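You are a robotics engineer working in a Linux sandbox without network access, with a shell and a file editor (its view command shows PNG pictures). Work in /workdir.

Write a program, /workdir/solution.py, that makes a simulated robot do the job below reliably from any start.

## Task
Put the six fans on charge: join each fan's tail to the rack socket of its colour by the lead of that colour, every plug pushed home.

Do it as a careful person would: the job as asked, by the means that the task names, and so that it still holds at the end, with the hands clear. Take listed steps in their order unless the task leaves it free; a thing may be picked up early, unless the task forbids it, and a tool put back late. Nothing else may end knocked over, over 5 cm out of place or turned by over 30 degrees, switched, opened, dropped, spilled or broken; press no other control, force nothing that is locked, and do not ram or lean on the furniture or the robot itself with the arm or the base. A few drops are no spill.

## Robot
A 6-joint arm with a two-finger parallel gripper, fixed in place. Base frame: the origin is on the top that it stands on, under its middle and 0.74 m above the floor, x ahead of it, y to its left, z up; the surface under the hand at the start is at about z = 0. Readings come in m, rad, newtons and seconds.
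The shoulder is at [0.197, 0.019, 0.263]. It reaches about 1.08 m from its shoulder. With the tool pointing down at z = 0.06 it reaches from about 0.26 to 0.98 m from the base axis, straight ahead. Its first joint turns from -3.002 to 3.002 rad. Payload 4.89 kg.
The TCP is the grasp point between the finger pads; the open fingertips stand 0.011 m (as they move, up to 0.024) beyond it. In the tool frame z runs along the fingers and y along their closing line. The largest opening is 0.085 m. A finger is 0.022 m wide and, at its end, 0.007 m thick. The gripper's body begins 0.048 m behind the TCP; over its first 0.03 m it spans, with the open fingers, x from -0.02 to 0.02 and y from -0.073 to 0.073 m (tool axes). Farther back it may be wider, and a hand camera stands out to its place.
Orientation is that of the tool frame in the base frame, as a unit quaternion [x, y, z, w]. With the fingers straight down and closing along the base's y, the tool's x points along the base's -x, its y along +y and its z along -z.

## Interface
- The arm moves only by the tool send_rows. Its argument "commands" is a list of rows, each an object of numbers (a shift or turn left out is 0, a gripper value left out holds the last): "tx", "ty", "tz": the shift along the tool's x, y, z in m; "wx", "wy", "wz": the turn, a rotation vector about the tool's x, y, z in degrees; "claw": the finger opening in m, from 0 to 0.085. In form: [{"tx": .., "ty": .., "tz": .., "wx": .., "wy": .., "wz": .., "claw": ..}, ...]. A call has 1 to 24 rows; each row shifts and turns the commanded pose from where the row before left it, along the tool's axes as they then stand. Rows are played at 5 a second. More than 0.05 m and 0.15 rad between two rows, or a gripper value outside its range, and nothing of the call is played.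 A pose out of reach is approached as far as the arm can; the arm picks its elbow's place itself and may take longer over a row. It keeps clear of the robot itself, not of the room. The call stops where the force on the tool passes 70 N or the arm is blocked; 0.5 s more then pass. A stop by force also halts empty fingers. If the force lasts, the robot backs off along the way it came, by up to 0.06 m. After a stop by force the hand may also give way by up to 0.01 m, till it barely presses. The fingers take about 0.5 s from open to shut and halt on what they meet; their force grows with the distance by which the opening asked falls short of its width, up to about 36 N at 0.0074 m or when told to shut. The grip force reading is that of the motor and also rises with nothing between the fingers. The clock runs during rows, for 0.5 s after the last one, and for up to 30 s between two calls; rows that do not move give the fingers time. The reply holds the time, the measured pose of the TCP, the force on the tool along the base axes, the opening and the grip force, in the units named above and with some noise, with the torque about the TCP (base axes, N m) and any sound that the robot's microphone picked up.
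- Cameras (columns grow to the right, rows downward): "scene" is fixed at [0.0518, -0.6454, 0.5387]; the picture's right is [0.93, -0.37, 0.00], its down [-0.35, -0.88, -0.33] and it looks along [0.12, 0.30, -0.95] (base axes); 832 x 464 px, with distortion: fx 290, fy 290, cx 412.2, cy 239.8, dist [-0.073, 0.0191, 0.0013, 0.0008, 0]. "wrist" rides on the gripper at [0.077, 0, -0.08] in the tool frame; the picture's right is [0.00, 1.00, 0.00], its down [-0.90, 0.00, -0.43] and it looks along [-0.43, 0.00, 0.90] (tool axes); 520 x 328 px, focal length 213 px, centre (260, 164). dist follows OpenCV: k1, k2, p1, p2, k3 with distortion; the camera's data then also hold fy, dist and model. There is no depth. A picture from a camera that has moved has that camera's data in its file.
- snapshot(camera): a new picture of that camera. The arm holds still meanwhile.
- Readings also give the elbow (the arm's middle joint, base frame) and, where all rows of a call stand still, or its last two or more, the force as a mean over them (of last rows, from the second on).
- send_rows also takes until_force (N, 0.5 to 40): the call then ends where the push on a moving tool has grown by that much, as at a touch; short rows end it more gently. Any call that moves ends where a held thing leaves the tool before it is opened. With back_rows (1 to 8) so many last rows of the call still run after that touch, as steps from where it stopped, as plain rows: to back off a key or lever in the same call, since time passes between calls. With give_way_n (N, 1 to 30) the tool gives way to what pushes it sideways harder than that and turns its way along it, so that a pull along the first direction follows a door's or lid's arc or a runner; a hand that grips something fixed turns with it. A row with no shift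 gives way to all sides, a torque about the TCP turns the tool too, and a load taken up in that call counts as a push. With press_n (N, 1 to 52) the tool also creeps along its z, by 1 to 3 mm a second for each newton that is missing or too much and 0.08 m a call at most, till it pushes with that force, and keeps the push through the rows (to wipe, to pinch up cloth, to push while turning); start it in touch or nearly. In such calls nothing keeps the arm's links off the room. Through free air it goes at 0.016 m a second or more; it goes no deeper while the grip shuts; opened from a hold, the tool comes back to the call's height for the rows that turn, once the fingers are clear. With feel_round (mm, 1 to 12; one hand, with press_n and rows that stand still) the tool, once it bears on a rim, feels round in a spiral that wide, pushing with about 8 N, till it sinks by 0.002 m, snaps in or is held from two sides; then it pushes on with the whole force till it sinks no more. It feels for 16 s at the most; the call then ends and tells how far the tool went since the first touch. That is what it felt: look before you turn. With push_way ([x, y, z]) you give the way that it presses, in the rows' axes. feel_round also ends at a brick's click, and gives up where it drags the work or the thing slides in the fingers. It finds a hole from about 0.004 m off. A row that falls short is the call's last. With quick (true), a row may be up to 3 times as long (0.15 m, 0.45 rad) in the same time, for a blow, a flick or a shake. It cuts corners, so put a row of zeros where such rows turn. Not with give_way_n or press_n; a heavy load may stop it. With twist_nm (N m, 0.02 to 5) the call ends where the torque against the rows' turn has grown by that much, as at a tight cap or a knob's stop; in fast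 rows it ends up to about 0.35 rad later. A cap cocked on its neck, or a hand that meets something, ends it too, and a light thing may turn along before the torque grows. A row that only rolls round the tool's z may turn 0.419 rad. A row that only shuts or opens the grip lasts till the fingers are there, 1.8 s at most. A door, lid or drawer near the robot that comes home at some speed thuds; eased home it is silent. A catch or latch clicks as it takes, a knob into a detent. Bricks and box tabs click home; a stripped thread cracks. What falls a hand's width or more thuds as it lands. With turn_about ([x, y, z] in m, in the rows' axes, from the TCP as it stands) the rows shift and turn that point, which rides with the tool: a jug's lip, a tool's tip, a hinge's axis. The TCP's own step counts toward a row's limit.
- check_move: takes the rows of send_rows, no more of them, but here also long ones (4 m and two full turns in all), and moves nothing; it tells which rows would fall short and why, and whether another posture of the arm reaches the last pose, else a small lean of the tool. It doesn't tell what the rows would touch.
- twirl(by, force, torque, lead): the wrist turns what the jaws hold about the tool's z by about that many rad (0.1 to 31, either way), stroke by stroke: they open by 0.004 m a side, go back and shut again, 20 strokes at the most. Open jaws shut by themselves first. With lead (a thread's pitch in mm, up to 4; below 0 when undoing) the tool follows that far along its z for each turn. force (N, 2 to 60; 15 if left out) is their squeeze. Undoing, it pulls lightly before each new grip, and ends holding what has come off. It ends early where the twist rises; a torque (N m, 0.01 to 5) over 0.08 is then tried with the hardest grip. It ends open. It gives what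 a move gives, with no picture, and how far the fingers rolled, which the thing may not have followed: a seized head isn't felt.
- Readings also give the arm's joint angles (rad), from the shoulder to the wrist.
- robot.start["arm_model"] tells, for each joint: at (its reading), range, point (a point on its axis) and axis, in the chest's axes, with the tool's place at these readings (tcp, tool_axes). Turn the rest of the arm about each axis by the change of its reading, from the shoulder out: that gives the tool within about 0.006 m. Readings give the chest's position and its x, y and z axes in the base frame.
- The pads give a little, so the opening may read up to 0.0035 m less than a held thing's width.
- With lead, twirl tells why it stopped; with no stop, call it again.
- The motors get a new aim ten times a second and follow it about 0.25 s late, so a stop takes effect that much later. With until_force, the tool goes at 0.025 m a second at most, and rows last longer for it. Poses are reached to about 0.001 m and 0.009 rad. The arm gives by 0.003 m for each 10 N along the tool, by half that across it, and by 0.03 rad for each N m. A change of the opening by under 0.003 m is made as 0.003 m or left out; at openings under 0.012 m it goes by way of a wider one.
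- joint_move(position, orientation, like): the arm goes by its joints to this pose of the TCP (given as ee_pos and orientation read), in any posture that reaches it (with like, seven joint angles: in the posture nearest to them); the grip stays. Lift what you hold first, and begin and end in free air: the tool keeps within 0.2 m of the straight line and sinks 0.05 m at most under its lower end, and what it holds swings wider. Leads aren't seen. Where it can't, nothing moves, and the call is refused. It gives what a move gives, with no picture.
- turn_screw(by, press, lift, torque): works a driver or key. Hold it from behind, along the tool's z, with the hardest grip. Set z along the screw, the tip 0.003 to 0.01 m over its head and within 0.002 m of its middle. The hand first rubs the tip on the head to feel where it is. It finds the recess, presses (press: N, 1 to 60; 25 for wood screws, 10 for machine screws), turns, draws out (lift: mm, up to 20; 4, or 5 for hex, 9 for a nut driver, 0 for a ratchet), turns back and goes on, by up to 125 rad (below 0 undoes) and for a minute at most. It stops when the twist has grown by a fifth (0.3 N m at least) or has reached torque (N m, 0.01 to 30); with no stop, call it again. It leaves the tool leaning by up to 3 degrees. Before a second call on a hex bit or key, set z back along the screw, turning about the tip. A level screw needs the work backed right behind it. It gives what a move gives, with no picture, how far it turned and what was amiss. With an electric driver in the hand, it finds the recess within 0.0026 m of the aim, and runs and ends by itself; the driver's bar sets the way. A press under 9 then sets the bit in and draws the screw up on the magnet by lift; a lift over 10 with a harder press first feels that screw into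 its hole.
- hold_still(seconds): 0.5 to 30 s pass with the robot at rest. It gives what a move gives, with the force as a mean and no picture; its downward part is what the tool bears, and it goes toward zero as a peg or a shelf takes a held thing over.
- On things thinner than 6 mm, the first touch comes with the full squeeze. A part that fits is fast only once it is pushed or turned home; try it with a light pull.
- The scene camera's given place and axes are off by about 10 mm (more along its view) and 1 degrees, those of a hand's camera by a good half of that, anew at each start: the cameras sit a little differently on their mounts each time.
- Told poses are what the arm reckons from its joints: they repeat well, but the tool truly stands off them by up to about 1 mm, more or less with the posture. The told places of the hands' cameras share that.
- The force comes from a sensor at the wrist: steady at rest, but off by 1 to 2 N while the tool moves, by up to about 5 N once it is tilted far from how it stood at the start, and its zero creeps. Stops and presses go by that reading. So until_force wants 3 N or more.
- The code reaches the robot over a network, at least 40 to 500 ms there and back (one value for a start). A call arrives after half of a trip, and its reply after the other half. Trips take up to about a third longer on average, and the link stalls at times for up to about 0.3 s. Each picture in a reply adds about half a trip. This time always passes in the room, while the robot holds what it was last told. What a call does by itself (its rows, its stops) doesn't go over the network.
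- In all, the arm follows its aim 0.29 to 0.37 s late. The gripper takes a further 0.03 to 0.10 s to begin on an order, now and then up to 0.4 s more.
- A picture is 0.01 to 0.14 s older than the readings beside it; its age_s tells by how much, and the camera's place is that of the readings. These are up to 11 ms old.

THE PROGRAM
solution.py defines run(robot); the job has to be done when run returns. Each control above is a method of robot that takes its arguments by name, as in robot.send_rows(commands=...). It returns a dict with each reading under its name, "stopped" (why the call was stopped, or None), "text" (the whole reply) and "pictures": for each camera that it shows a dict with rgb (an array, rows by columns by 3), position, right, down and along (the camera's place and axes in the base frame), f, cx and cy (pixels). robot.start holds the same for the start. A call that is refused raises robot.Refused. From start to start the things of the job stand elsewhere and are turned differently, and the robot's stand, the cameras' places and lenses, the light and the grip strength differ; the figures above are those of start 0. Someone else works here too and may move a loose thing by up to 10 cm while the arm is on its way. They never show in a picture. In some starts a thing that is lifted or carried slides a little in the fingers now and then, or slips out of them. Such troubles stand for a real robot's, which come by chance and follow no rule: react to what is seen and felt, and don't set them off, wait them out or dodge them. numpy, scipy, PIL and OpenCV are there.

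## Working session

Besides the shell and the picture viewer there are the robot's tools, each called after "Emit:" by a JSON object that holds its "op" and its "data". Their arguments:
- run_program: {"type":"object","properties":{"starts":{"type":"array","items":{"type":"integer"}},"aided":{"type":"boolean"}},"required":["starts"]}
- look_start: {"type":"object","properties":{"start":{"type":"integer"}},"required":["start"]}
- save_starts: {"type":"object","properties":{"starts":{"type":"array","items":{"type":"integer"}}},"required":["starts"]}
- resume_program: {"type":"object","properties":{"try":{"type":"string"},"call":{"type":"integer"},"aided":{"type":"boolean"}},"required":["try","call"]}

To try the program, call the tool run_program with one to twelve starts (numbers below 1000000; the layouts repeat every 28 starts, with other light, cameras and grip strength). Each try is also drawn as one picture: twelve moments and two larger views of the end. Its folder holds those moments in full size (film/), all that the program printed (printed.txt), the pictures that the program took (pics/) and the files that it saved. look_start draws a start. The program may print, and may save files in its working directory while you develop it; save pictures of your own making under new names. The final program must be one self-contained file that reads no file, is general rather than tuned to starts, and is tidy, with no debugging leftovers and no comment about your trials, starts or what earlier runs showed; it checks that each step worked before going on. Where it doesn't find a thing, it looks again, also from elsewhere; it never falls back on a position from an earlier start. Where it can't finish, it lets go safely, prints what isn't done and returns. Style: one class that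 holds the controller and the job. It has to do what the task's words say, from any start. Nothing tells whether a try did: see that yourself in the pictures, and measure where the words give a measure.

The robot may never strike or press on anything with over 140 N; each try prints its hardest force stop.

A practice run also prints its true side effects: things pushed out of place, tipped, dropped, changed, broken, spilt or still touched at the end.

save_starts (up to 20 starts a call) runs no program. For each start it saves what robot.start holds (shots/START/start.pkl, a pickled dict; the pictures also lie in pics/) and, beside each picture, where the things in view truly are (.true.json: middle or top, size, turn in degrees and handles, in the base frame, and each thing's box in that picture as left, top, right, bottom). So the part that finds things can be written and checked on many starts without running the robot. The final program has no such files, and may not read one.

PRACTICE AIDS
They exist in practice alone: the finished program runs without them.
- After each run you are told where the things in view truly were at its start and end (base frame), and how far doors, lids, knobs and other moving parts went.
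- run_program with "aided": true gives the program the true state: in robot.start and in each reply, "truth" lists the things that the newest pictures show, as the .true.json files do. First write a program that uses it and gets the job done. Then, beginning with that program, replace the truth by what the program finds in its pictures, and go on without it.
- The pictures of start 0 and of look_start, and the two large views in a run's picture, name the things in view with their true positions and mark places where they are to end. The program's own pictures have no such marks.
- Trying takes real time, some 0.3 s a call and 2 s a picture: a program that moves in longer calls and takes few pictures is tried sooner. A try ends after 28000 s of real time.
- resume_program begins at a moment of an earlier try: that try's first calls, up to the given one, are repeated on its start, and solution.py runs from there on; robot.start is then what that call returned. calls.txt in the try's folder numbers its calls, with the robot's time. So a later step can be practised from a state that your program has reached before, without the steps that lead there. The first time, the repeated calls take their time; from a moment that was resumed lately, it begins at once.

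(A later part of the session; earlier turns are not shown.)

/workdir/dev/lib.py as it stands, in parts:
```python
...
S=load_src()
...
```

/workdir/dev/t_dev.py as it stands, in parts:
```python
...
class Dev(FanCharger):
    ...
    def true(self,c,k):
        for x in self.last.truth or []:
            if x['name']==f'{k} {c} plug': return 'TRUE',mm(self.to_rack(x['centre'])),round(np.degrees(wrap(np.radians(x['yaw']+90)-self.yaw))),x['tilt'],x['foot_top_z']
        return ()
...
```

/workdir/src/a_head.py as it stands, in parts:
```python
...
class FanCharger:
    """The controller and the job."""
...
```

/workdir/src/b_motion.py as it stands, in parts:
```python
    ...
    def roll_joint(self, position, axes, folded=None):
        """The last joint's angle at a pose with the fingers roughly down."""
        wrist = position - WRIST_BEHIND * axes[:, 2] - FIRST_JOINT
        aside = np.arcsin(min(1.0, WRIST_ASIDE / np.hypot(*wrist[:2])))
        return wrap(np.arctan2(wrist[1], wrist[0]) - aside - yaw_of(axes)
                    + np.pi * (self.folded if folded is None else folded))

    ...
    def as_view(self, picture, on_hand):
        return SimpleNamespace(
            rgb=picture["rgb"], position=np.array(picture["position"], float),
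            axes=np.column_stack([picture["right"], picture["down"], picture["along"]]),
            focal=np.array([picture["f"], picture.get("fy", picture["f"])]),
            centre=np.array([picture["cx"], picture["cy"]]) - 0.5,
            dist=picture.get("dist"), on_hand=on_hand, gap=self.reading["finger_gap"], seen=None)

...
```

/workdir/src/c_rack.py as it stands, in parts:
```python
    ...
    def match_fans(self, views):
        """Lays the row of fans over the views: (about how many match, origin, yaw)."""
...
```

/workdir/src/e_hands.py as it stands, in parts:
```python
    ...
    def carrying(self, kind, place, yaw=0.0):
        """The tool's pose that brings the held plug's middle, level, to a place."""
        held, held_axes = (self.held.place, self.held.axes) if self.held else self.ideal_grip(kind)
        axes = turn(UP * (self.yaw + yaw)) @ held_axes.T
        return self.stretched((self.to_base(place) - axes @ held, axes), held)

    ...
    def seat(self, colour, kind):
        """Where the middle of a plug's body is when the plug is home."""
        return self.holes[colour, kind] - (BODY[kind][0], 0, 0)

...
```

```bash
cd /workdir; cat src/e_hands.py src/f_job.py; cat dev/t_dev.py dev/build.sh
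```

```text
    # ---------------------------------------------------------- handling a plug

    def grasp_pose(self, plug):
        """The pose with the fingertips on the table on both sides of a lying plug."""
        place = np.r_[plug.place[:2], FINGERTIP] - GRIP_BACK * heading(plug.yaw)
        return self.stretched(self.pose(place, plug.yaw), UP * FINGERTIP)

    def carrying(self, kind, place, yaw=0.0):
        """The tool's pose that brings the held plug's middle, level, to a place."""
        held, held_axes = (self.held.place, self.held.axes) if self.held else self.ideal_grip(kind)
        axes = turn(UP * (self.yaw + yaw)) @ held_axes.T
        return self.stretched((self.to_base(place) - axes @ held, axes), held)

    @staticmethod
    def ideal_grip(kind):
        return np.array([-GRIP_BACK, 0.0, FINGERTIP - BODY[kind][2]]), tool_axes(0.0).T

    def seat(self, colour, kind):
        """Where the middle of a plug's body is when the plug is home."""
        return self.holes[colour, kind] - (BODY[kind][0], 0, 0)

    def see_held(self, along):
        """The held plug's pose in the tool frame, from a new picture. along: doubt lengthwise."""
        view, held = self.look(), self.held
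        position, axes = self.hand_at(view)
        plug = self.fit_plug(view, held.colour, held.kind, position + axes @ held.place, axes @ held.axes,
                             (along, 0.0007, 0.003, 0.02, 0.12, 0.02))
        if plug is None or plug.shown < 0.4:
            raise Trouble(f"the {held.kind} {held.colour} plug is not in the fingers")
        place, own_axes = (plug.place - position) @ axes, axes.T @ plug.axes
        return SimpleNamespace(place=place, pitch=np.arcsin(-own_axes[2, 0]), misfit=plug.misfit)

    def look_closely(self, plug):
        """Finds a lying plug again from straight above."""
        for _ in range(3):
            above = self.pose(np.r_[plug.place[:2], CLEAR] + 0.06 * heading(plug.yaw), plug.yaw)
            if abs(self.roll_joint(*above)) > ROLL_RANGE - 0.1:
                above = self.pose(np.r_[plug.place[:2], CLEAR] + (0.06, 0, 0))
            self.travel(above, claw=2 * BODY[plug.kind][1] + 0.012, rest=1)
            kinds = [kind for kind in BODY if (plug.colour, kind) not in self.home]
            found = self.find_plugs(self.look(), plug.colour, kinds).get(plug.kind)
            if found is None:
                break
            if np.linalg.norm(found.place - plug.place) < 0.025:
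                return found
            plug = found
        raise Trouble(f"the {plug.kind} {plug.colour} plug is not where it was seen")

    def pick(self, plug):
        """Takes a lying plug by the sides of its body."""
        position, axes = self.grasp_pose(plug)
        if not self.can_take((position, axes), self.folded):
            raise Trouble(f"the {plug.kind} {plug.colour} plug is out of reach")
        if not self.travel((position + 0.016 * UP, axes), exact=False):
            raise Trouble("the hand did not get to the plug")
        self.move((position - 0.002 * UP, axes), step=0.003, until_force=5, exact=True)
        touch = self.measured()[0]
        if touch[2] > position[2] + 0.0055:
            raise Trouble("a finger came down on something")
        self.move((np.r_[position[:2], touch[2] + 0.0004], axes), exact=True)
        gap = self.grip(0.0)
        if gap < 0.006:
            raise Trouble(f"the {plug.kind} {plug.colour} plug was missed")
        position, axes = self.measured()
        place = (self.to_base(np.r_[plug.place[:2], BODY[plug.kind][2]]) - position) @ axes
        self.held = SimpleNamespace(colour=plug.colour, kind=plug.kind, place=place * (1, 0, 1), gap=gap,
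                                    axes=tool_axes(0.0).T, square=abs(gap - 2 * BODY[plug.kind][1]) < 0.0016)
        if self.held.square:
            self.held.first = self.see_held(0.0006)

    def carry(self, *goals, **options):
        """Moves the held plug, and checks that it is still there."""
        done = self.move(*goals, **options)
        if self.reading["finger_gap"] < 0.005:
            self.held = None
            raise Trouble("the plug slipped out of the fingers")
        if not done:
            raise Trouble("the hand was held up on its way")

    def land_lead(self, place, yaw):
        """Lifts the held lead clear and lowers it so that it lies as a U beside this place."""
        height = 0.255 if self.folded else 0.30
        start, start_yaw = self.to_rack(self.aim), yaw_of(self.aim_axes) - self.yaw
        side = 1 if self.held.kind == "large" else -1
        hang, lower, last = (np.r_[place[:2], z] + ahead * heading(yaw) + side * left * heading(yaw + np.pi / 2)
                             for ahead, left, z in ((0.055, 0.045, height), (0.055, 0.045, 0.24), (0.005, 0.0, 0.16)))
        back = min(-0.07, (start[0] + hang[0]) / 2)
        self.carry(self.pose(np.r_[start[:2], 0.08], start_yaw), step=0.02)
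        self.carry(self.pose((min(start[0], -0.07), start[1], height), start_yaw),
                   self.pose((back, (start[1] + hang[1]) / 2, height), start_yaw), self.pose(hang, yaw),
                   step=0.03, rest=5)
        self.carry(self.pose(lower, yaw), self.pose(last, yaw), self.pose(place, yaw), step=0.02)

    def set_down(self):
        """Lowers the held plug on to the table, lets go and rises."""
        self.move((np.r_[self.aim[:2], self.origin[2] + FINGERTIP + 0.02], self.aim_axes), until_force=8)
        self.move((np.r_[self.aim[:2], self.origin[2] + FINGERTIP - 0.001], self.aim_axes),
                  step=0.003, until_force=4)
        self.let_go()

    def let_go(self):
        self.grip(min(0.085, self.reading["finger_gap"] + 0.011))
        self.held = None
        self.move((np.r_[self.aim[:2], max(self.aim[2], CLEAR)], self.aim_axes), step=0.025)

    def depth(self):
        """How far the held plug's tip is beyond the rack's face."""
        position, axes = self.measured()
        held = self.held
        tip = held.place + held.axes[:, 0] * (BODY[held.kind][0] + TIP[held.kind])
        return self.to_rack(position + axes @ tip)[0] - self.holes[held.colour, held.kind][0]

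    def snapped(self):
        return "snap" in str(self.reading.get("heard", ""))

    def plug_in(self):
        """Pushes the held plug into its hole, from in front of it."""
        colour, kind = self.held.colour, self.held.kind
        seat = self.seat(colour, kind)

        def at(depth):
            return self.carrying(kind, seat + (depth - TIP[kind], 0, 0))

        self.now = self.see_held(0.001)
        self.carry(at(-0.005), step=0.015, rest=1, exact=True)
        self.move(at(0.004), step=0.002, exact=True)
        if self.depth() < 0.0018:
            self.move(at(-0.03), step=0.01, exact=True)
            raise Trouble(f"the {kind} {colour} plug did not enter")
        self.move(at(TIP[kind] + 0.012), step=0.002, until_force=30, exact=True)
        if self.snapped():
            self.home.add((colour, kind))
        self.let_go()

    # ------------------------------------------------------------------ the job

    def survey(self):
        """Maps the table, finds the loose plugs and tells which leads lie under others."""
        self.fold(False)
        views = []
        for y in sorted((-0.19, 0.19), key=lambda y: abs(y - self.to_rack(self.aim)[1])):
            self.travel(self.pose((-0.04, y, 0.26), 0.0, -0.5), claw=0.0, rest=1)
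            views.append(self.look())
        middles = [self.hand_at(view)[0][1] for view in views]
        charts = [self.sample(view, self.paint(view).labels, self.to_base(MAP), UNSEEN, cv2.INTER_NEAREST)
                  for view in views]
        nearer = np.abs(MAP[..., 1] - middles[0]) < np.abs(MAP[..., 1] - middles[1])
        self.chart = np.where((charts[1] == UNSEEN) | nearer & (charts[0] != UNSEEN), *charts)
        self.loose, self.covered = {}, set()
        for number, colour in enumerate(COLOURS):
            own = self.chart == number
            kinds = [kind for kind in BODY if (colour, kind) not in self.home]
            if not kinds or not own.any():
                continue
            middle = np.median(MAP[own][:, 1])
            best, other = (views[i] for i in np.argsort(np.abs(middle - np.array(middles))))
            plugs = self.find_plugs(best, colour, kinds)
            if len(plugs) < len(kinds):
                plugs = {**self.find_plugs(other, colour, kinds), **plugs}
            self.loose.update({(colour, kind): plug for kind, plug in plugs.items()})
            if self.lies_under(best, colour):
                self.covered.add(colour)

    def lies_under(self, view, colour):
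        """Whether other leads cut this one's picture in pieces."""
        labels = self.paint(view).labels
        own = cv2.morphologyEx((labels == COLOURS.index(colour)).astype(np.uint8), cv2.MORPH_CLOSE, np.ones((2, 2)))
        count, pieces, stats, _ = cv2.connectedComponentsWithStats(own)
        others = (labels < TABLE) & (own == 0)
        ends = sum(cv2.dilate((pieces == piece).astype(np.uint8), np.ones((9, 9))).astype(int)
                   for piece in range(1, count) if stats[piece, cv2.CC_STAT_AREA] >= 10)
        return bool(np.any(others & (ends >= 2)))

    def zone(self, place, yaw, along, across):
        """The chart's labels in a rectangle, given by its limits from a place and heading."""
        grid = np.stack(np.meshgrid(np.arange(*along, 0.002), np.arange(*across, 0.002)), -1)
        spots = place[:2] + grid @ turn(UP * yaw)[:2, :2].T
        rows, columns = np.moveaxis(np.round((spots - MAP[0, 0, :2]) / CELL).astype(int), -1, 0)
        inside = (rows >= 0) & (rows < MAP.shape[0]) & (columns >= 0) & (columns < MAP.shape[1])
        return np.where(inside, self.chart[rows * inside, columns * inside], UNSEEN)

    def in_lane(self, colour):
        """The other unplugged leads that lie where this one will come down."""
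        labels = self.zone(self.holes[colour, "large"], 0.0, (-0.19, -0.005), (-0.018, 0.082))
        return {other for number, other in enumerate(COLOURS)
                if other != colour and (other, "large") in self.loose and (labels == number).sum() > 12}

    def awkwardness(self, plug):
        """About 0 for a plug that is easy to take, and 1 or more for a hard one."""
        width = BODY[plug.kind][1]
        beside = np.hstack([self.zone(plug.place, plug.yaw, (-0.017, 0.007), across)
                            for across in ((width + 0.005, width + 0.015), (-width - 0.015, -width - 0.005))])
        pose = self.grasp_pose(plug)
        return (min(1.0, 8 * np.mean(beside < TABLE)) + 1.2 * (plug.colour in self.covered)
                + 0.7 * self.setbacks[plug.colour, plug.kind] + 1.0 * (plug.cost > 0.4)
                + 10.0 * (not self.can_take(pose, False) and not self.can_take(pose, True)))

    def free_place(self, plug):
        """The roomiest place and heading at which to lay a lead aside."""
        taken = (self.chart != TABLE) & (self.chart != COLOURS.index(plug.colour))
        taken = cv2.morphologyEx(taken.astype(np.uint8), cv2.MORPH_OPEN, np.ones((2, 2))) > 0
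        for colour in COLOURS:
            if colour != plug.colour and (colour, "small") not in self.home:
                aside = MAP[..., 1] - self.holes[colour, "large"][1]
                taken |= (MAP[..., 0] > -0.19) & (aside > -0.018) & (aside < 0.082)
        taken[[0, -1]] = taken[:, [0, -1]] = True
        room = cv2.distanceTransform((~taken).astype(np.uint8), cv2.DIST_L2, 3) * CELL
        room -= cv2.distanceTransform(taken.astype(np.uint8), cv2.DIST_L2, 3) * CELL
        side = 1 if plug.kind == "large" else -1
        lead = np.array([(0.02, 0), (-0.03, 0), (-0.08, 0), (-0.115, 0.025), (-0.08, 0.055),
                         (-0.03, 0.055), (0.01, 0.055), (-0.04, 0.025)]) * (1, side)
        best = (-np.inf, None, None)
        for yaw in np.radians((0, 45, -45, 90, -90)):
            for spot in MAP[100:400:10, 100:-100:10].reshape(-1, 3):
                cells = np.round((spot[:2] + lead @ turn(UP * yaw)[:2, :2].T - MAP[0, 0, :2]) / CELL).astype(int)
                clear = room[tuple(np.clip(cells, 0, np.array(room.shape) - 1).T)]
                worth = (np.minimum(clear, 0.025).mean() + min(clear.min(), 0.025) - 0.003 * abs(yaw)
                         - 0.01 * np.linalg.norm(spot - plug.place))
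                if worth > best[0] and all(self.can_take(self.pose(np.r_[spot[:2], z], yaw), folded, 0.4)
                                           for z, folded in ((FINGERTIP, False), (0.22, self.folded))):
                    best = (worth, spot, yaw)
        if best[1] is None:
            raise Trouble("there is no room to lay a lead aside")
        return best[1:]

    def posture_for(self, *poses):
        """False or True: the wrist out or folded, whichever takes all the poses; or None."""
        return next((folded for folded in (False, True)
                     if all(self.can_take(pose, folded) for pose in poses)), None)

    def lay_aside(self, plug):
        self.fold(bool(self.posture_for(self.grasp_pose(plug))))
        plug = self.look_closely(plug)
        place, yaw = self.free_place(plug)
        self.pick(plug)
        self.land_lead(np.r_[place[:2], 0.045], yaw)
        self.set_down()

    def connect(self, plug):
        """Takes a plug from the table and pushes it home."""
        colour, kind = plug.colour, plug.kind
        seat = self.seat(colour, kind)
        ahead = seat - (0.045 if kind == "large" else 0.07, 0, 0)
        folded = self.posture_for(self.grasp_pose(plug), self.carrying(kind, ahead), self.carrying(kind, seat))
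        if folded is None:
            return self.lay_aside(plug)
        self.fold(folded)
        self.pick(self.look_closely(plug))
        position, axes = self.carrying(kind, ahead)
        if not self.home & {(colour, "large"), (colour, "small")}:
            self.land_lead(self.to_rack(position), 0.0)
        else:
            self.carry((np.r_[self.aim[:2], position[2]], self.aim_axes), step=0.02)
        self.carry((position, axes), step=0.02, rest=1)
        if not self.held.square:
            self.set_down()
            raise Trouble(f"the {kind} {colour} plug was not square in the fingers")
        self.plug_in()

    def next_step(self):
        """The best thing to do next: (method, plug)."""
        steps = []
        for (colour, kind), plug in self.loose.items():
            effort = self.awkwardness(plug)
            if self.home & {(colour, "large"), (colour, "small")}:
                steps.append((effort - 1.0, self.connect, plug))
                continue
            if kind == "large":
                steps.append((effort + 3.0 * bool(self.in_lane(colour)), self.connect, plug))
            waiting = [len(self.in_lane(other)) for other in COLOURS
                       if (other, "large") in self.loose and colour in self.in_lane(other)]
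            steps.append((effort + 0.6 + 0.3 * min(waiting, default=5) + 0.2 * (kind == "small"),
                          self.lay_aside, plug))
        if not steps:
            raise Trouble("no loose plug is in sight")
        return min(steps, key=lambda step: step[0])[1:]

    def recover(self):
        """Puts down whatever is held and gets the hand clear."""
        if self.held is not None and self.reading["finger_gap"] > 0.005:
            self.set_down()
        else:
            self.let_go()

    def work(self):
        self.find_rack()
        self.measure_rack()
        for _ in range(22):
            if len(self.home) == len(HOLES):
                break
            plug = None
            try:
                self.survey()
                step, plug = self.next_step()
                step(plug)
            except Trouble as trouble:
                print(f"Setback: {trouble}.")
                if plug is not None:
                    self.setbacks[plug.colour, plug.kind] += 1
                self.recover()
        self.travel(self.pose((-0.10, 0.0, 0.25)))


import pickle,time,traceback
def mm(v): return np.round(np.array(v)*1e3,1).tolist()
class Dev(FanCharger):
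    def say(self,*a):
        self.lines.append(' '.join(['%4.0f'%self.reading['time_s'],*map(str,a)]))
        open('dev.txt','a').write(self.lines[-1]+'\n')
    def look(self,camera='wrist'):
        r=self.robot.snapshot(camera=camera)
        v=self.as_view(r['pictures'][camera],camera=='wrist'); v.truth=r.get('truth'); v.n=len(self.log); v.time=self.reading['time_s']
        self.log.append(SimpleNamespace(**{**vars(v),'held':self.held and SimpleNamespace(**vars(self.held)),'home':set(self.home)})); self.last=v; return v
    def true(self,c,k):
        for x in self.last.truth or []:
            if x['name']==f'{k} {c} plug': return 'TRUE',mm(self.to_rack(x['centre'])),round(np.degrees(wrap(np.radians(x['yaw']+90)-self.yaw))),x['tilt'],x['foot_top_z']
        return ()
    def follow(self,poses):
        r=self.reading; p=self.measured()[0]
        ok=super().follow(poses)
        if (not ok and 'push on' not in str(r['stopped']) and self.to_rack(p)[2]>0.035 and not self.held) or (not ok and not r['stopped']) or self.reading is not r:
            self.say('  LAG' if ok else '  SHORT',mm(self.to_rack(poses[-1][0])),mm(self.to_rack(p)),mm(self.to_rack(self.aim)),str(r['stopped'])[:90],r['joint angles'] if not ok else '')
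        if r.get('heard'): self.say('  heard',r['heard'])
        if self.trace: self.say('   push d',mm(self.depth()) if self.held else '',mm(self.to_rack(p)),'F',np.round(np.array(r['contact_force'])@turn(UP*self.yaw),1).tolist(),'gap',r['finger_gap'],str(r['stopped'])[:60])
        return ok
    def measure_rack(self):
        super().measure_rack(); self.say('rack',self.origin.round(4),np.degrees(self.yaw).round(2),'mount',mm(self.mount[:3]),np.degrees(self.mount[3:]).round(2))
    def fold(self,f):
        if f!=self.folded: self.say('fold',f)
        super().fold(f)
    def next_step(self):
        s,p=super().next_step(); self.say('STEP v%d'%self.last.n,s.__name__,p.kind,p.colour,'awk %.2f'%self.awkwardness(p),'covered',self.covered or '','loose',len(self.loose),'home',len(self.home)); return s,p
    def look_closely(self,plug):
        p=super().look_closely(plug); self.say(' seen v%d'%self.last.n,mm(p.place),round(np.degrees(p.yaw)),'edge' if p.on_edge else 'flat','roll %d'%np.degrees(np.arcsin(p.axes[2,1])),'cost %.2f'%p.cost,*self.true(p.colour,p.kind)); return p
    def grip(self,o):
        z=self.to_rack(self.measured()[0])[2]; g=super().grip(o)
        if o==0: self.say(' grip z',mm(z),'gap',g,self.reading['grasp_force'])
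        return g
    def see_held(self,a):
        s=super().see_held(a); self.say(' held v%d'%self.last.n,mm(s.place-self.held.place),'pitch %.1f mis %.2f'%(np.degrees(s.pitch),s.misfit),mm(self.held.place),*self.true(self.held.colour,self.held.kind)); return s
    def free_place(self,plug):
        p,y=super().free_place(plug); self.say(' aside to',mm(p),round(np.degrees(y))); return p,y
    def plug_in(self):
        self.trace=True
        try: super().plug_in()
        finally: self.trace=False
    def let_go(self):
        self.trace=False; super().let_go()
    def recover(self):
        import sys
        self.say('SETBACK',sys.exc_info()[1]); super().recover()
def run(robot):
    d=Dev(robot); d.log=[]; d.lines=[]; d.trace=False; t=time.time()
    try: d.work()
    except Exception: d.say(traceback.format_exc()); print(traceback.format_exc()[-600:])
    print('home',len(d.home),'pictures',len(d.log),'real %.0f'%(time.time()-t),'cpu %.0f'%time.process_time())
    for v in d.log: v.rgb=cv2.imencode('.png',v.rgb)[1]
    pickle.dump(dict(views=d.log,mount=d.mount,origin=d.origin,yaw=d.yaw,holes=d.holes),open('log.pkl','wb'))
cd /workdir; cat src/[a-y]_*.py > solution.py; if [ -n "$1" ]; then cat $1 >> solution.py; else cat src/z_run.py >> solution.py; fi; python3 -c "import ast;ast.parse(open('solution.py').read())"
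```

```bash
cd /workdir; cat dev/lib.py; ls dev runs
```

```text
import pickle,glob,json,types,numpy as np,cv2,sys
def load_src():
    ns={}
    exec(''.join(open(f).read() for f in sorted(glob.glob('/workdir/src/[a-y]_*.py'))),ns); return types.SimpleNamespace(**ns)
S=load_src()
def ctl(L):
    d=S.FanCharger(types.SimpleNamespace(start=dict(ee_pos=[0,0,0],orientation=[0,1,0,0],finger_gap=0.0)))
    d.mount,d.origin,d.yaw,d.holes=L['mount'],L['origin'],L['yaw'],L['holes']; return d
def data(s):
    L=pickle.load(open(f'/workdir/runs/011_start{s}/log.pkl','rb')); return ctl(L),L['views'][L['n']:],L
def truths(L):
    T={}
    for v in L['views']:
        for x in v.truth or []:
            if x['name'].endswith('plug'):
                k,c,_=x['name'].split(); T[c,k]=x
    return T
def run_log(name):
    L=pickle.load(open(glob.glob(f'/workdir/runs/{name}*/log.pkl')[0],'rb'))
    for v in L['views']: v.rgb=cv2.imdecode(v.rgb,1); v.seen=None
    return ctl(L),L['views']
PAL=np.array([(255,255,255),(255,140,180),(80,255,80),(40,120,255),(255,255,0),(190,60,255),(30,40,60),(90,60,30),(0,0,0)],np.uint8)
def sheet(ims,cols,out='/workdir/dev/a.png'):
    ims=list(ims)
    while len(ims)%cols: ims.append(np.zeros_like(ims[0]))
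    cv2.imwrite(out,np.vstack([np.hstack(ims[i:i+cols]) for i in range(0,len(ims),cols)])[...,::-1])
def tag(im,t): im=np.ascontiguousarray(im); cv2.putText(im,str(t),(3,14),0,0.5,(255,255,0),1); return im
dev:
a.png
b.png
base.py
build.sh
col.py
col2.py
grid.py
h.py
h2.py
holes0.py
holes1.py
last.sh
lay.py
lay2.py
lay3.py
lay4.py
lib.py
m_s0.png
m_s18.png
m_s27.png
m_s9.png
m_w0.png
m_w18.png
m_w27.png
m_w9.png
mont.py
p1.py
p2.py
rect.py
t0.py
t_collect.py
t_dev.py
t_flip.py
t_flip2.py
t_flip3.py
t_reach.py
t_reach2.py
t_reach3.py
v.py

runs:
002_start1
004_start0
005_start0
006_start0
007_start0
008_start0
009_start0
010_start0
011_start12
011_start15
011_start20
011_start26
011_start5
011_start7
012_start7
013_start0
014_start0
015_start0
016_start0
017_start0
018_start7
019_start0
020_start0
020_start7
```

```bash
cd /workdir; cat runs/019_start0/dev.txt | cut -c1-220; cat dev/h2.py dev/v.py dev/t_reach3.py; cat runs/020_start0/printed.txt | head -60; cat runs/020_start7/printed.txt | head -60
```

```text
  28 rack [ 3.152e-01 -5.578e-01  5.000e-04] 0.68 mount [-1.2, -2.9, 4.2] [-0.44  0.45  0.08]
  35 STEP v11 lay_aside large white awk 0.00 covered  loose 12 home 0
  42  seen v12 [-46.2, 130.2, 4.9] 8 flat roll 0 cost 0.11 TRUE [-45.6, 130.4, 4.5] 8 90 [0.0, 0.009]
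  42  aside to [-240.0, 80.0, 4.0] 45
  51  grip z 22.9 gap 0.0179 36.0
  51  held v13 [-0.2, -0.6, 0.7] pitch 2.0 mis 0.21 [-4.9, 0.0, 19.1] TRUE [-45.6, 129.4, 4.5] 8 90 [0.0, 0.009]
  77 STEP v15 connect large pink awk 0.00 covered  loose 12 home 0
  85  seen v16 [-85.4, 271.8, 6.3] 0 flat roll 0 cost 0.11 TRUE [-84.9, 271.8, 4.5] -1 90 [0.0, 0.009]
  94  grip z 23.1 gap 0.0179 35.8
  94  held v17 [0.2, 0.1, 0.1] pitch 3.8 mis 0.04 [-4.2, 0.0, 19.3] TRUE [-85.0, 270.8, 4.5] -1 90 [0.0, 0.009]
 106  held v18 [0.6, 0.2, -0.3] pitch 4.7 mis 0.09 [-4.2, 0.0, 19.3] TRUE [-58.2, 164.5, 25.5] 0 90 [0.022, 0.031]
 108    push d -5.1 [-33.7, 164.8, 45.5] F [-1.0, 0.5, 0.8] gap 0.0179 None
 110    push d 3.0 [-25.5, 164.5, 46.0] F [-5.1, -0.6, -0.8] gap 0.0179 None
 113   heard snap
 113    push d 9.8 [-18.6, 164.6, 45.8] F [-1.6, 0.2, -0.6] gap 0.0179 stopped in row 9: the force on the tool changed by as much a
 122 STEP v20 connect small pink awk 0.00 covered  loose 11 home 1
 130  seen v21 [-72.9, 226.0, 5.2] 23 flat roll 0 cost 0.12 TRUE [-74.5, 225.7, 3.5] 23 90 [0.0, 0.008]
 138  grip z 23.4 gap 0.0127 35.8
 138  held v22 [0.3, -0.1, 0.6] pitch 6.0 mis 0.03 [-4.7, 0.0, 19.9] TRUE [-73.5, 224.7, 3.5] 23 90 [0.0, 0.008]
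 142  held v23 [0.6, -0.2, 0.2] pitch 3.7 mis 0.01 [-4.7, 0.0, 19.9] TRUE [-83.6, 217.8, 60.5] 0 90 [0.057, 0.065]
 145    push d -4.9 [-29.2, 218.4, 80.2] F [-0.3, 0.3, 0.5] gap 0.0127 None
 147    push d 1.8 [-22.4, 218.1, 80.4] F [-5.2, 3.3, 7.5] gap 0.0127 None
 149   heard snap
 149    push d 7.7 [-16.4, 218.0, 80.0] F [-1.2, -0.4, -0.3] gap 0.0133 stopped in row 8: the force on the tool changed by as much a
 158 STEP v25 lay_aside large green awk 0.00 covered {'white'} loose 10 home 2
 165  seen v26 [-77.5, -52.8, 5.1] -15 flat roll 4 cost 0.08 TRUE [-76.8, -53.3, 4.5] -16 90 [0.0, 0.009]
 165  aside to [-170.0, 130.0, 4.0] 0
 173  grip z 22.9 gap 0.0179 35.4
 173  held v27 [0.4, 0.1, 0.4] pitch 0.1 mis 0.03 [-4.8, 0.0, 18.9] TRUE [-77.8, -53.3, 4.5] -16 90 [0.0, 0.009]
 198 STEP v29 connect large blue awk 0.00 covered {'green', 'white'} loose 10 home 2
 205  seen v30 [-54.7, 38.6, 4.9] 4 flat roll 0 cost 0.05 TRUE [-53.7, 38.4, 4.5] 3 90 [0.0, 0.009]
 213  grip z 23.0 gap 0.0179 35.3
 213  held v31 [-0.2, -0.8, 0.1] pitch 3.0 mis 0.08 [-5.3, -0.0, 19.3] TRUE [-53.7, 39.4, 4.5] 4 90 [0.0, 0.009]
 225  held v32 [-0.5, -0.7, 0.6] pitch 5.4 mis 0.11 [-5.3, -0.0, 19.3] TRUE [-58.8, -55.5, 25.5] 0 90 [0.022, 0.031]
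 228    push d -5.2 [-35.0, -55.4, 45.1] F [-0.1, 0.5, 0.6] gap 0.0179 None
 230    push d 2.3 [-27.3, -55.2, 45.8] F [-5.5, 0.3, 2.0] gap 0.0179 None
 232   heard snap
 232    push d 9.6 [-19.8, -55.3, 45.9] F [-1.6, 0.2, 0.6] gap 0.0179 stopped in row 9: the force on the tool changed by as much a
 241 STEP v34 connect small blue awk 0.00 covered {'green', 'white'} loose 9 home 3
 248  seen v35 [-75.8, 4.5, 4.1] 25 flat roll 0 cost 0.07 TRUE [-77.1, 3.7, 3.5] 24 90 [0.0, 0.008]
 256  grip z 23.2 gap 0.0127 35.6
 256  held v36 [-0.3, -0.4, 1.2] pitch 5.0 mis 0.07 [-4.9, 0.0, 19.7] TRUE [-76.1, 3.7, 3.5] 24 90 [0.0, 0.008]
 260  held v37 [-0.9, -0.4, 1.9] pitch 7.5 mis 0.29 [-4.9, 0.0, 19.7] TRUE [-83.2, -2.2, 59.5] 0 90 [0.056, 0.064]
 263    push d -5.1 [-29.6, -1.6, 79.3] F [-0.9, 1.0, 1.4] gap 0.0127 None
 265    push d 1.4 [-23.0, -2.0, 80.2] F [-7.6, 1.9, 4.0] gap 0.0127 None
 267    push d -30.5 [-55.0, -1.6, 79.8] F [0.3, 0.6, 1.0] gap 0.0127 None
 267 SETBACK the small blue plug did not enter
 282 STEP v39 connect small blue awk 0.70 covered {'green'} loose 9 home 3
 288  seen v40 [-48.8, -1.7, 4.4] 1 flat roll 0 cost 0.06 TRUE [-49.2, -1.6, 3.5] 1 90 [0.0, 0.008]
 296  grip z 23.5 gap 0.0133 35.7
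 296  held v41 [-0.1, -0.7, 0.3] pitch 1.3 mis 0.07 [-4.9, 0.0, 19.9] TRUE [-49.2, -2.6, 3.5] 2 90 [0.0, 0.008]
 300  held v42 [-0.6, -0.5, 1.4] pitch 6.1 mis 0.11 [-4.9, 0.0, 19.9] TRUE [-83.2, -2.2, 59.5] 0 90 [0.056, 0.064]
 302    push d -4.9 [-29.4, -2.1, 79.8] F [-0.4, 0.4, 0.9] gap 0.0127 None
 304    push d 0.8 [-23.4, -2.1, 80.3] F [-5.8, 1.3, 2.6] gap 0.0127 None
 306    push d -31.1 [-55.4, -1.9, 79.7] F [0.4, 0.5, 1.2] gap 0.0127 None
 306 SETBACK the small blue plug did not enter
 321 STEP v44 connect small blue awk 1.40 covered {'green', 'white'} loose 9 home 3
 326  seen v45 [-49.5, -3.0, 4.5] 1 flat roll 0 cost 0.06 TRUE [-50.2, -2.6, 3.5] 1 89 [0.0, 0.008]
 335  grip z 23.3 gap 0.0133 35.9
 335  held v46 [-0.1, -0.8, 0.5] pitch 2.4 mis 0.09 [-4.9, -0.0, 19.7] TRUE [-50.2, -3.6, 3.5] 0 90 [0.0, 0.008]
 339  held v47 [-0.7, -0.6, 1.8] pitch 4.8 mis 0.30 [-4.9, -0.0, 19.7] TRUE [-83.2, -2.2, 59.5] 0 89 [0.056, 0.064]
 341    push d -4.8 [-29.3, -2.1, 79.6] F [-0.7, 0.9, 1.6] gap 0.0133 None
 343    push d 1.4 [-22.9, -2.4, 80.1] F [-6.4, -0.0, 2.3] gap 0.0133 None
 345    push d -29.8 [-54.3, -1.8, 79.6] F [0.5, 1.0, 1.3] gap 0.0127 None
 345 SETBACK the small blue plug did not enter
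 360 STEP v49 connect large white awk 0.00 covered {'green'} loose 9 home 3
 366  seen v50 [-235.0, 81.3, 5.0] 57 flat roll 0 cost 0.10 TRUE [-235.2, 81.6, 4.5] 57 87 [0.0, 0.011]
 375  grip z 23.0 gap 0.0179 35.6
 375  held v51 [-0.3, -0.6, 0.0] pitch 0.3 mis 0.14 [-4.8, -0.0, 19.2] TRUE [-235.2, 82.6, 4.5] 57 87 [0.0, 0.011]
 390  held v52 [-1.1, -0.4, 1.0] pitch 2.8 mis 0.61 [-4.8, -0.0, 19.2] TRUE [-59.9, 274.5, 27.5] 0 87 [0.022, 0.033]
 393    push d -3.9 [-33.2, 274.9, 45.4] F [-0.4, 1.0, 0.7] gap 0.0179 None
 395    push d 2.7 [-26.5, 274.7, 46.0] F [-2.8, -2.6, -10.9] gap 0.0179 None
 398   heard snap
 398    push d 9.8 [-19.2, 274.9, 45.5] F [1.0, -2.9, -9.5] gap 0.0179 stopped in row 9: the force on the tool changed by as much a
 407 STEP v54 connect small white awk 0.00 covered  loose 8 home 4
 407 fold True
 416   SHORT [-249.4, 220.8, 249.5] [-231.2, 184.2, 250.1] [-231.2, 184.0, 250.0] None [-1.848, -0.209, 0.0, 2.276, 2.063, 1.613, -1.497]
 426  seen v55 [-74.8, 329.8, 4.2] 23 flat roll 1 cost 0.14 TRUE [-75.3, 329.7, 3.5] 23 90 [0.0, 0.008]
 434  grip z 23.5 gap 0.0127 35.7
 434  held v56 [-0.2, -0.7, 0.7] pitch 2.8 mis 0.37 [-5.2, -0.0, 20.0] TRUE [-75.3, 329.7, 3.5] 23 90 [0.0, 0.008]
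 438 SETBACK the small white plug is not in the fingers
 448 fold False
 450 SETBACK the wrist would not fold: it found no way there; nothing moved
 453 fold False
 454 SETBACK the wrist would not fold: it found no way there; nothing moved
 458 fold False
 459 SETBACK the wrist would not fold: it found no way there; nothing moved
 462 fold False
 463 SETBACK the wrist would not fold: it found no way there; nothing moved
 466 fold False
 468 SETBACK the wrist would not fold: it found no way there; nothing moved
 471 fold False
 472 SETBACK the wrist would not fold: it found no way there; nothing moved
 475 fold False
 477 SETBACK the wrist would not fold: it found no way there; nothing moved
 480 fold False
 481 SETBACK the wrist would not fold: it found no way there; nothing moved
 484 fold False
 485 SETBACK the wrist would not fold: it found no way there; nothing moved
 488 fold False
 489 SETBACK the wrist would not fold: it found no way there; nothing moved
 492 fold False
 493 SETBACK the wrist would not fold: it found no way there; nothing moved
 496 fold False
 497 SETBACK the wrist would not fold: it found no way there; nothing moved
from lib import *
d,V=run_log(sys.argv[1]); ims=[]
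for v in V:
    if v.held and v.held.square:
        h=v.held; e=d.body_ends(v,h); ch=d.fit_held(v,h,np.array([.0006,.003,.15]))
        T=[x for x in v.truth or [] if x['name']==f'{h.kind} {h.colour} plug']
        tr=''
        if T:
            p,a=d.hand_at(v); tr=(((d.to_rack(T[0]['centre'])-p)@a-h.place)*1e3*(-1,1,-1)).round(1),T[0]['tilt']
        print(v.n,h.kind,h.colour,None if e is None else e[:2,1].round(2),None if ch is None else (ch*(1e3,1e3,57.3)).round(1),tr)
        im=cv2.resize(v.rgb[170:280,225:295],None,fx=2.2,fy=2.2,interpolation=cv2.INTER_CUBIC)
        if e is not None:
            for q in e: cv2.circle(im,tuple(np.round((q-(225,170)+.5)*2.2-.5).astype(int).tolist()),1,(255,0,0),-1)
        ims.append(tag(im,v.n))
sheet(ims[:40],10)
from lib import *
# v.py run cols scale i j k...
d,V=run_log(sys.argv[1]); sc=float(sys.argv[3])
sheet([tag(cv2.resize(V[int(i)].rgb,None,fx=sc,fy=sc,interpolation=cv2.INTER_AREA if sc<1 else cv2.INTER_CUBIC),i) for i in sys.argv[4:]],int(sys.argv[2]))

import re
def run(robot):
    d=FanCharger(robot)
    def place(r,az,z): return np.array([0.06+r*np.cos(az),r*np.sin(az),z])
    az0=np.arctan2(d.aim[1],d.aim[0]-0.06); whys={}
    def scan(r,z,sign,roll=0):
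        def P(az):
            p=place(r,az,z); return p,tool_axes(d.roll_joint(p,tool_axes(0.0))-roll)
        azs=az0+sign*np.arange(0,23)*0.11
        t=robot.check_move(commands=d.rows_to([P(a) for a in azs])).get('would fall short')
        if not t: return '   ok   '
        n=int(re.search(r'row (\d+)',t).group(1)); why=re.search(r'\(row \d+: (.*?);',t).group(1)
        whys.setdefault(why,len(whys))
        return '%5.2f:%d '%(azs[n-1],whys[why])
    print('az0',az0,'cam',robot.start['pictures']['scene']['position'])
    roll=d.roll_joint(d.aim,d.aim_axes)
    for z in (0.03,0.15,0.25,0.32):
        print(z,*[scan(r,z,np.sign(az0),roll) for r in (0.3,0.34,0.4,0.5,0.6,0.7)])
    print(whys)
az0 -1.191968186943377 cam [ 0.0518 -0.6454  0.5387]
0.03 -1.52:0  -1.52:0  -1.63:0  -1.74:0  -1.85:0  -2.07:0 
0.15 -1.52:0  -1.52:0  -1.63:0  -1.74:0  -1.74:0  -1.85:0 
0.25 -1.52:0  -1.52:0  -1.52:0  -1.74:0  -1.74:0  -1.85:0 
0.32 -1.52:0  -1.52:0  -1.52:0  -1.74:0  -1.74:0  -1.85:0 
{"the arm would meet the robot's body": 0}
az0 0.582092506875629 cam [ 0.3995 -0.4852  0.5503]
0.03  2.67:0   2.67:0   2.56:0   2.56:0   2.45:0   2.45:0 
0.15  1.90:0   2.23:0   2.56:0   2.56:0   2.45:0   2.45:0 
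0.25  1.02:0   1.13:0   2.01:0   2.45:0   2.45:0   2.45:0 
0.32  1.02:0   1.02:0   1.79:0   2.45:0   2.45:0   2.45:0 
{"the arm would meet the robot's body": 0}
```

View /workdir/start0/pics/000_scene.png

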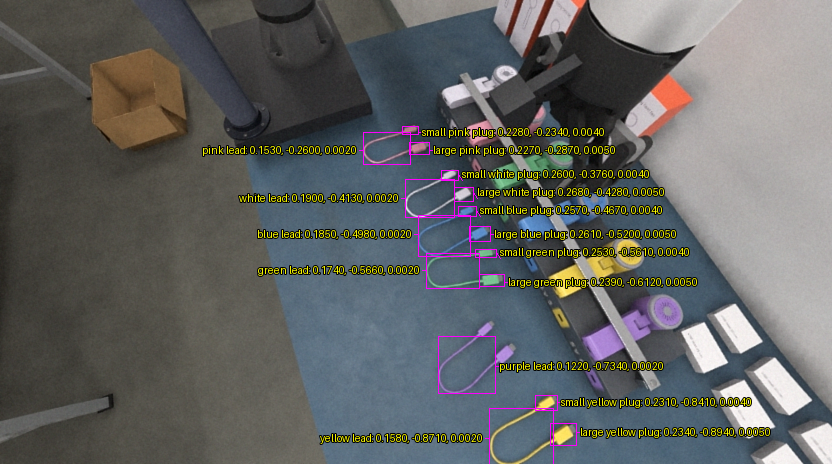

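```bash
cd /workdir/dev; python3 h2.py 019
```

```text
13 large white [196.61 245.57] [-0.  -0.5 -2.2] (array([ 0.1, -0.8, -0. ]), 90)
17 large pink [194.62 244.91] [-0.1 -0.6 -6.1] (array([ 0.4, -0.7,  0. ]), 90)
18 large pink [194.61 245.14] [-0.1 -0.6 -6.8] (array([ 0.5, -0.3, -1. ]), 90)
22 small pink [197.68 241.42] [-0.2 -1.  -9.6] (array([-1. , -0.4, -0. ]), 90)
23 small pink [198.02 241.44] [-0.1 -0.8 -8.1] (array([-1.2, -0.8, -0. ]), 90)
27 large green [196.71 245.97] [-0.  -0.4 -2.8] (array([ 0.2, -0.3, -0.4]), 90)
31 large blue [197.28 247.66] [-0.   0.3 -6.1] (array([1.1, 0. , 0.3]), 90)
32 large blue [197.62 247.45] [-0.   0.4 -4.3] (array([ 0.3, -0.2, -0.3]), 90)
36 small blue [199.11 241.64] [-0.1 -0.6 -4.4] (array([-0.7,  0.2, -0.6]), 90)
37 small blue [199.72 241.16] [-0.  -0.5 -0.7] (array([-1.2, -0.7, -0.8]), 90)
41 small blue [199.4  242.29] [-0.1 -0.  -5.2] (array([-0.7, -0.6, -0.3]), 90)
42 small blue [199.4  241.32] [-0.  -0.4 -2.2] (array([-0.3, -0.5, -0.3]), 90)
46 small blue [199.07 242.36] [-0.1 -0.4 -6.9] (array([-0.8, -0.9, -0.4]), 90)
47 small blue [199.7  240.89] [-0.  -0.6 -0.1] (array([-0.7, -0.3, -0.5]), 89)
51 large white [197.55 246.  ] [ 0.   0.3 -0.3] (array([ 0.5, -0.1,  0. ]), 87)
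52 large white [197.58 245.79] [0.  0.3 0.3] (array([ 0.1, -0.2,  0.8]), 87)
56 small white [199.48 241.59] [-0.1 -0.5 -3.3] (array([-0.6, -0.5, -0.3]), 90)
57 small white [199.79 241.84] [-0.  -0.3 -2.8] (array([-0.9, -0.3, -0.1]), 90)
```

View /workdir/dev/a.png

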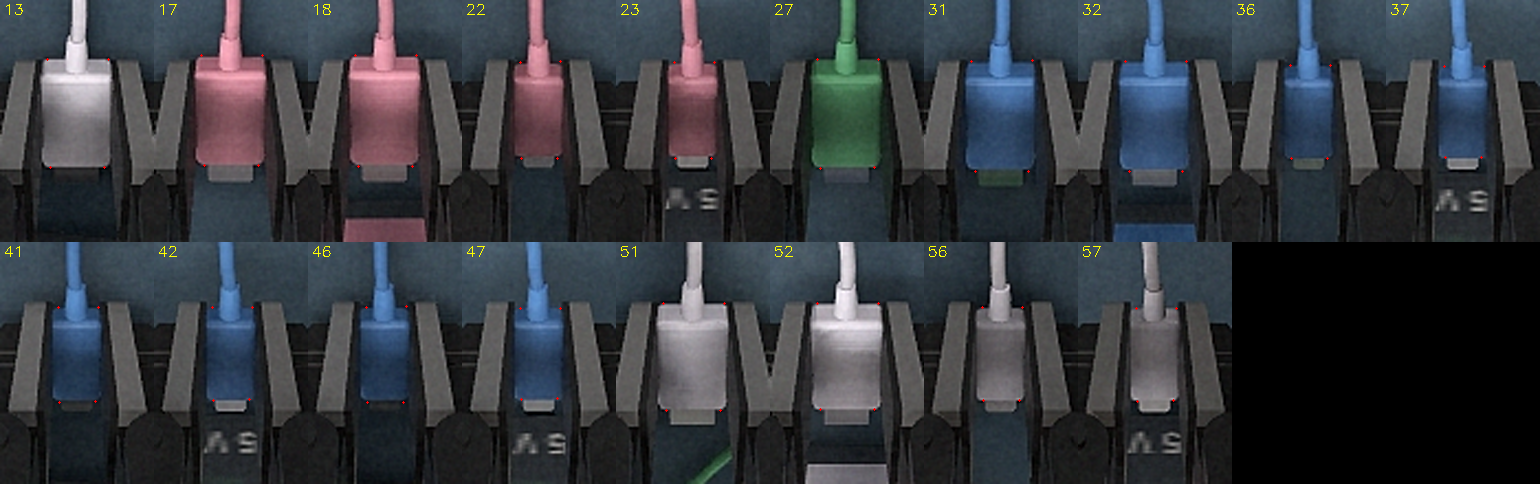

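```bash
cd /workdir/dev; cat > roll.py <<'E'
from lib import *
import os
for s in range(28):
    T={}
    for f in glob.glob(f'/workdir/shots/{s}/**/*.true.json',recursive=True):
        j=json.load(open(f)); j=j if isinstance(j,list) else j.get('things',j)
        for x in j: T[x['name']]=x
    st=pickle.load(open(f'/workdir/shots/{s}/start.pkl','rb'))
    d=S.FanCharger(types.SimpleNamespace(start=st))
    sc,o,y=d.match_fans([d.as_view(p,n=='wrist') for n,p in st['pictures'].items()])
    d.origin,d.yaw=o,y
    out=[]
    for c in ('white','green','purple'):
        for k in ('small','large') :
            if (c,k) in(('green','small'),): continue
            P=d.carrying(k,d.seat(c,k)); A=d.carrying(k,d.seat(c,k)-(0.06,0,0))
            out.append('%s%s r%.2f/%.2f j%5.2f'%(c[0],k[0],np.hypot(*(P[0]-S.FIRST_JOINT)[:2]),np.hypot(*(A[0]-S.FIRST_JOINT)[:2]),d.roll_joint(*P,False)))
    print('%2d %.1f %4d'%(s,sc,np.degrees(y)),' | '.join(out))
E
python3 roll.py; python3 -c "
import pickle;st=pickle.load(open('/workdir/shots/7/start.pkl','rb'));print([j['range'] for j in st['arm_model']['joints']] if 'joints' in st['arm_model'] else st['arm_model'])"
```

```text
 0 4.8    0 ws r0.32/0.28 j-1.19 | wl r0.36/0.33 j-1.25 | gl r0.55/0.53 j-1.38 | ps r0.81/0.79 j-1.44 | pl r0.86/0.84 j-1.45
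 1 4.1    2 ws r0.33/0.30 j-1.34 | wl r0.37/0.34 j-1.38 | gl r0.57/0.55 j-1.46 | ps r0.84/0.83 j-1.49 | pl r0.89/0.88 j-1.50
 2 4.7  272 ws r0.81/0.79 j 1.02 | wl r0.76/0.74 j 0.98 | gl r0.57/0.54 j 0.77 | ps r0.37/0.32 j 0.21 | pl r0.34/0.29 j 0.05
 3 4.9    0 ws r0.38/0.35 j-1.21 | wl r0.42/0.39 j-1.26 | gl r0.61/0.59 j-1.37 | ps r0.87/0.86 j-1.43 | pl r0.92/0.91 j-1.44
 4 4.5    0 ws r0.32/0.28 j-1.19 | wl r0.36/0.33 j-1.25 | gl r0.55/0.53 j-1.38 | ps r0.81/0.79 j-1.44 | pl r0.86/0.84 j-1.45
 5 4.9  180 ws r0.23/0.24 j-2.36 | wl r0.28/0.29 j-2.21 | gl r0.50/0.51 j-1.92 | ps r0.77/0.78 j-1.79 | pl r0.83/0.83 j-1.78
 6 4.6    0 ws r0.35/0.31 j-1.22 | wl r0.39/0.35 j-1.28 | gl r0.58/0.56 j-1.39 | ps r0.84/0.82 j-1.45 | pl r0.89/0.88 j-1.46
 7 4.4  178 ws r0.18/0.21 j-2.93 | wl r0.23/0.25 j-2.60 | gl r0.44/0.45 j-2.08 | ps r0.71/0.72 j-1.88 | pl r0.76/0.77 j-1.86
 8 4.9  182 ws r0.25/0.27 j-2.43 | wl r0.30/0.32 j-2.28 | gl r0.52/0.53 j-1.98 | ps r0.79/0.80 j-1.83 | pl r0.84/0.85 j-1.82
 9 4.8  358 ws r0.32/0.28 j-1.16 | wl r0.36/0.32 j-1.23 | gl r0.54/0.52 j-1.37 | ps r0.80/0.79 j-1.44 | pl r0.85/0.84 j-1.45
10 4.9    0 ws r0.37/0.34 j-1.28 | wl r0.41/0.39 j-1.33 | gl r0.61/0.59 j-1.41 | ps r0.88/0.86 j-1.46 | pl r0.93/0.91 j-1.47
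11 4.9  136 ws r0.42/0.37 j-1.00 | wl r0.45/0.41 j-1.07 | gl r0.63/0.60 j-1.24 | ps r0.88/0.86 j-1.34 | pl r0.92/0.91 j-1.36
12 2.3   46 ws r0.27/0.24 j-1.47 | wl r0.31/0.29 j-1.49 | gl r0.52/0.50 j-1.53 | ps r0.79/0.78 j-1.54 | pl r0.84/0.83 j-1.54
13 4.8  268 ws r0.82/0.81 j 1.12 | wl r0.77/0.75 j 1.10 | gl r0.56/0.54 j 0.92 | ps r0.33/0.29 j 0.39 | pl r0.29/0.25 j 0.21
14 4.9    0 ws r0.35/0.32 j-1.23 | wl r0.39/0.36 j-1.28 | gl r0.59/0.56 j-1.39 | ps r0.85/0.83 j-1.45 | pl r0.90/0.88 j-1.46
15 4.8    2 ws r0.31/0.27 j-1.27 | wl r0.34/0.31 j-1.33 | gl r0.54/0.52 j-1.43 | ps r0.80/0.79 j-1.48 | pl r0.85/0.84 j-1.48
16 2.9  358 ws r0.31/0.27 j-1.22 | wl r0.35/0.31 j-1.28 | gl r0.54/0.51 j-1.40 | ps r0.80/0.78 j-1.46 | pl r0.85/0.83 j-1.47
17 4.7  134 ws r0.40/0.35 j-0.85 | wl r0.43/0.38 j-0.94 | gl r0.59/0.55 j-1.16 | ps r0.83/0.80 j-1.29 | pl r0.88/0.85 j-1.31
18 4.2  134 ws r0.40/0.35 j-0.90 | wl r0.43/0.38 j-0.98 | gl r0.59/0.56 j-1.19 | ps r0.83/0.81 j-1.31 | pl r0.88/0.86 j-1.33
19 3.5  136 ws r0.40/0.35 j-0.95 | wl r0.43/0.39 j-1.03 | gl r0.60/0.57 j-1.22 | ps r0.85/0.82 j-1.33 | pl r0.89/0.87 j-1.35
20 4.7  134 ws r0.33/0.28 j-1.00 | wl r0.36/0.32 j-1.09 | gl r0.53/0.51 j-1.28 | ps r0.79/0.77 j-1.38 | pl r0.83/0.82 j-1.39
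21 4.8  134 ws r0.39/0.34 j-0.88 | wl r0.42/0.38 j-0.96 | gl r0.58/0.55 j-1.18 | ps r0.82/0.80 j-1.31 | pl r0.87/0.85 j-1.33
22 4.9    0 ws r0.34/0.30 j-1.21 | wl r0.38/0.35 j-1.27 | gl r0.57/0.55 j-1.39 | ps r0.83/0.82 j-1.45 | pl r0.88/0.87 j-1.46
23 4.2  180 ws r0.28/0.30 j-2.31 | wl r0.33/0.35 j-2.20 | gl r0.55/0.56 j-1.95 | ps r0.82/0.83 j-1.82 | pl r0.88/0.88 j-1.80
24 3.5    2 ws r0.33/0.30 j-1.34 | wl r0.37/0.34 j-1.38 | gl r0.57/0.55 j-1.46 | ps r0.84/0.83 j-1.49 | pl r0.89/0.88 j-1.50
25 4.9    0 ws r0.36/0.32 j-1.18 | wl r0.40/0.36 j-1.24 | gl r0.58/0.56 j-1.36 | ps r0.84/0.83 j-1.43 | pl r0.89/0.88 j-1.44
26 4.5  268 ws r0.78/0.76 j 1.12 | wl r0.73/0.71 j 1.09 | gl r0.52/0.50 j 0.89 | ps r0.29/0.25 j 0.27 | pl r0.26/0.21 j 0.06
27 4.3  182 ws r0.22/0.25 j-2.56 | wl r0.27/0.29 j-2.36 | gl r0.49/0.50 j-2.00 | ps r0.76/0.77 j-1.84 | pl r0.81/0.82 j-1.83
{'at': [0.35046, 0.20717, 0.0, 1.56277, 1.77221, 1.57115, 0.34994], 'range': [[-2.96706, 2.96706], [-1.65806, 1.95477], [0.0, 0.0], [0.03491, 2.86234], [-1.15192, 4.76475], [-2.96706, 2.96706], [-3.05433, 3.05433]], 'point': [[0.06, 0.0, 0.0], [0.0126, 0.1296, 0.0], [0.0126, 0.1296, 0.0], [0.1397, 0.0366, 0.416], [0.5006, 0.1685, 0.3384], [0.457, 0.2878, 0.3384], [0.5511, 0.3222, 0.2386]], 'axis': [[0.0, 0.0, 1.0], [-0.3433, 0.9392, 0.0], [0.0, 0.0, 0.0], [-0.3433, 0.9392, 0.0], [0.3433, -0.9392, 0.0], [-0.9392, -0.3433, -0.0022], [0.0022, 0.0005, -1.0]], 'slides': [False, False, False, False, False, False, False], 'tcp': [0.5514, 0.3222, 0.0966], 'tool_axes': [[-1.0, -0.0005, -0.0022], [-0.0005, 1.0, 0.0005], [0.0022, 0.0005, -1.0]]}
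```

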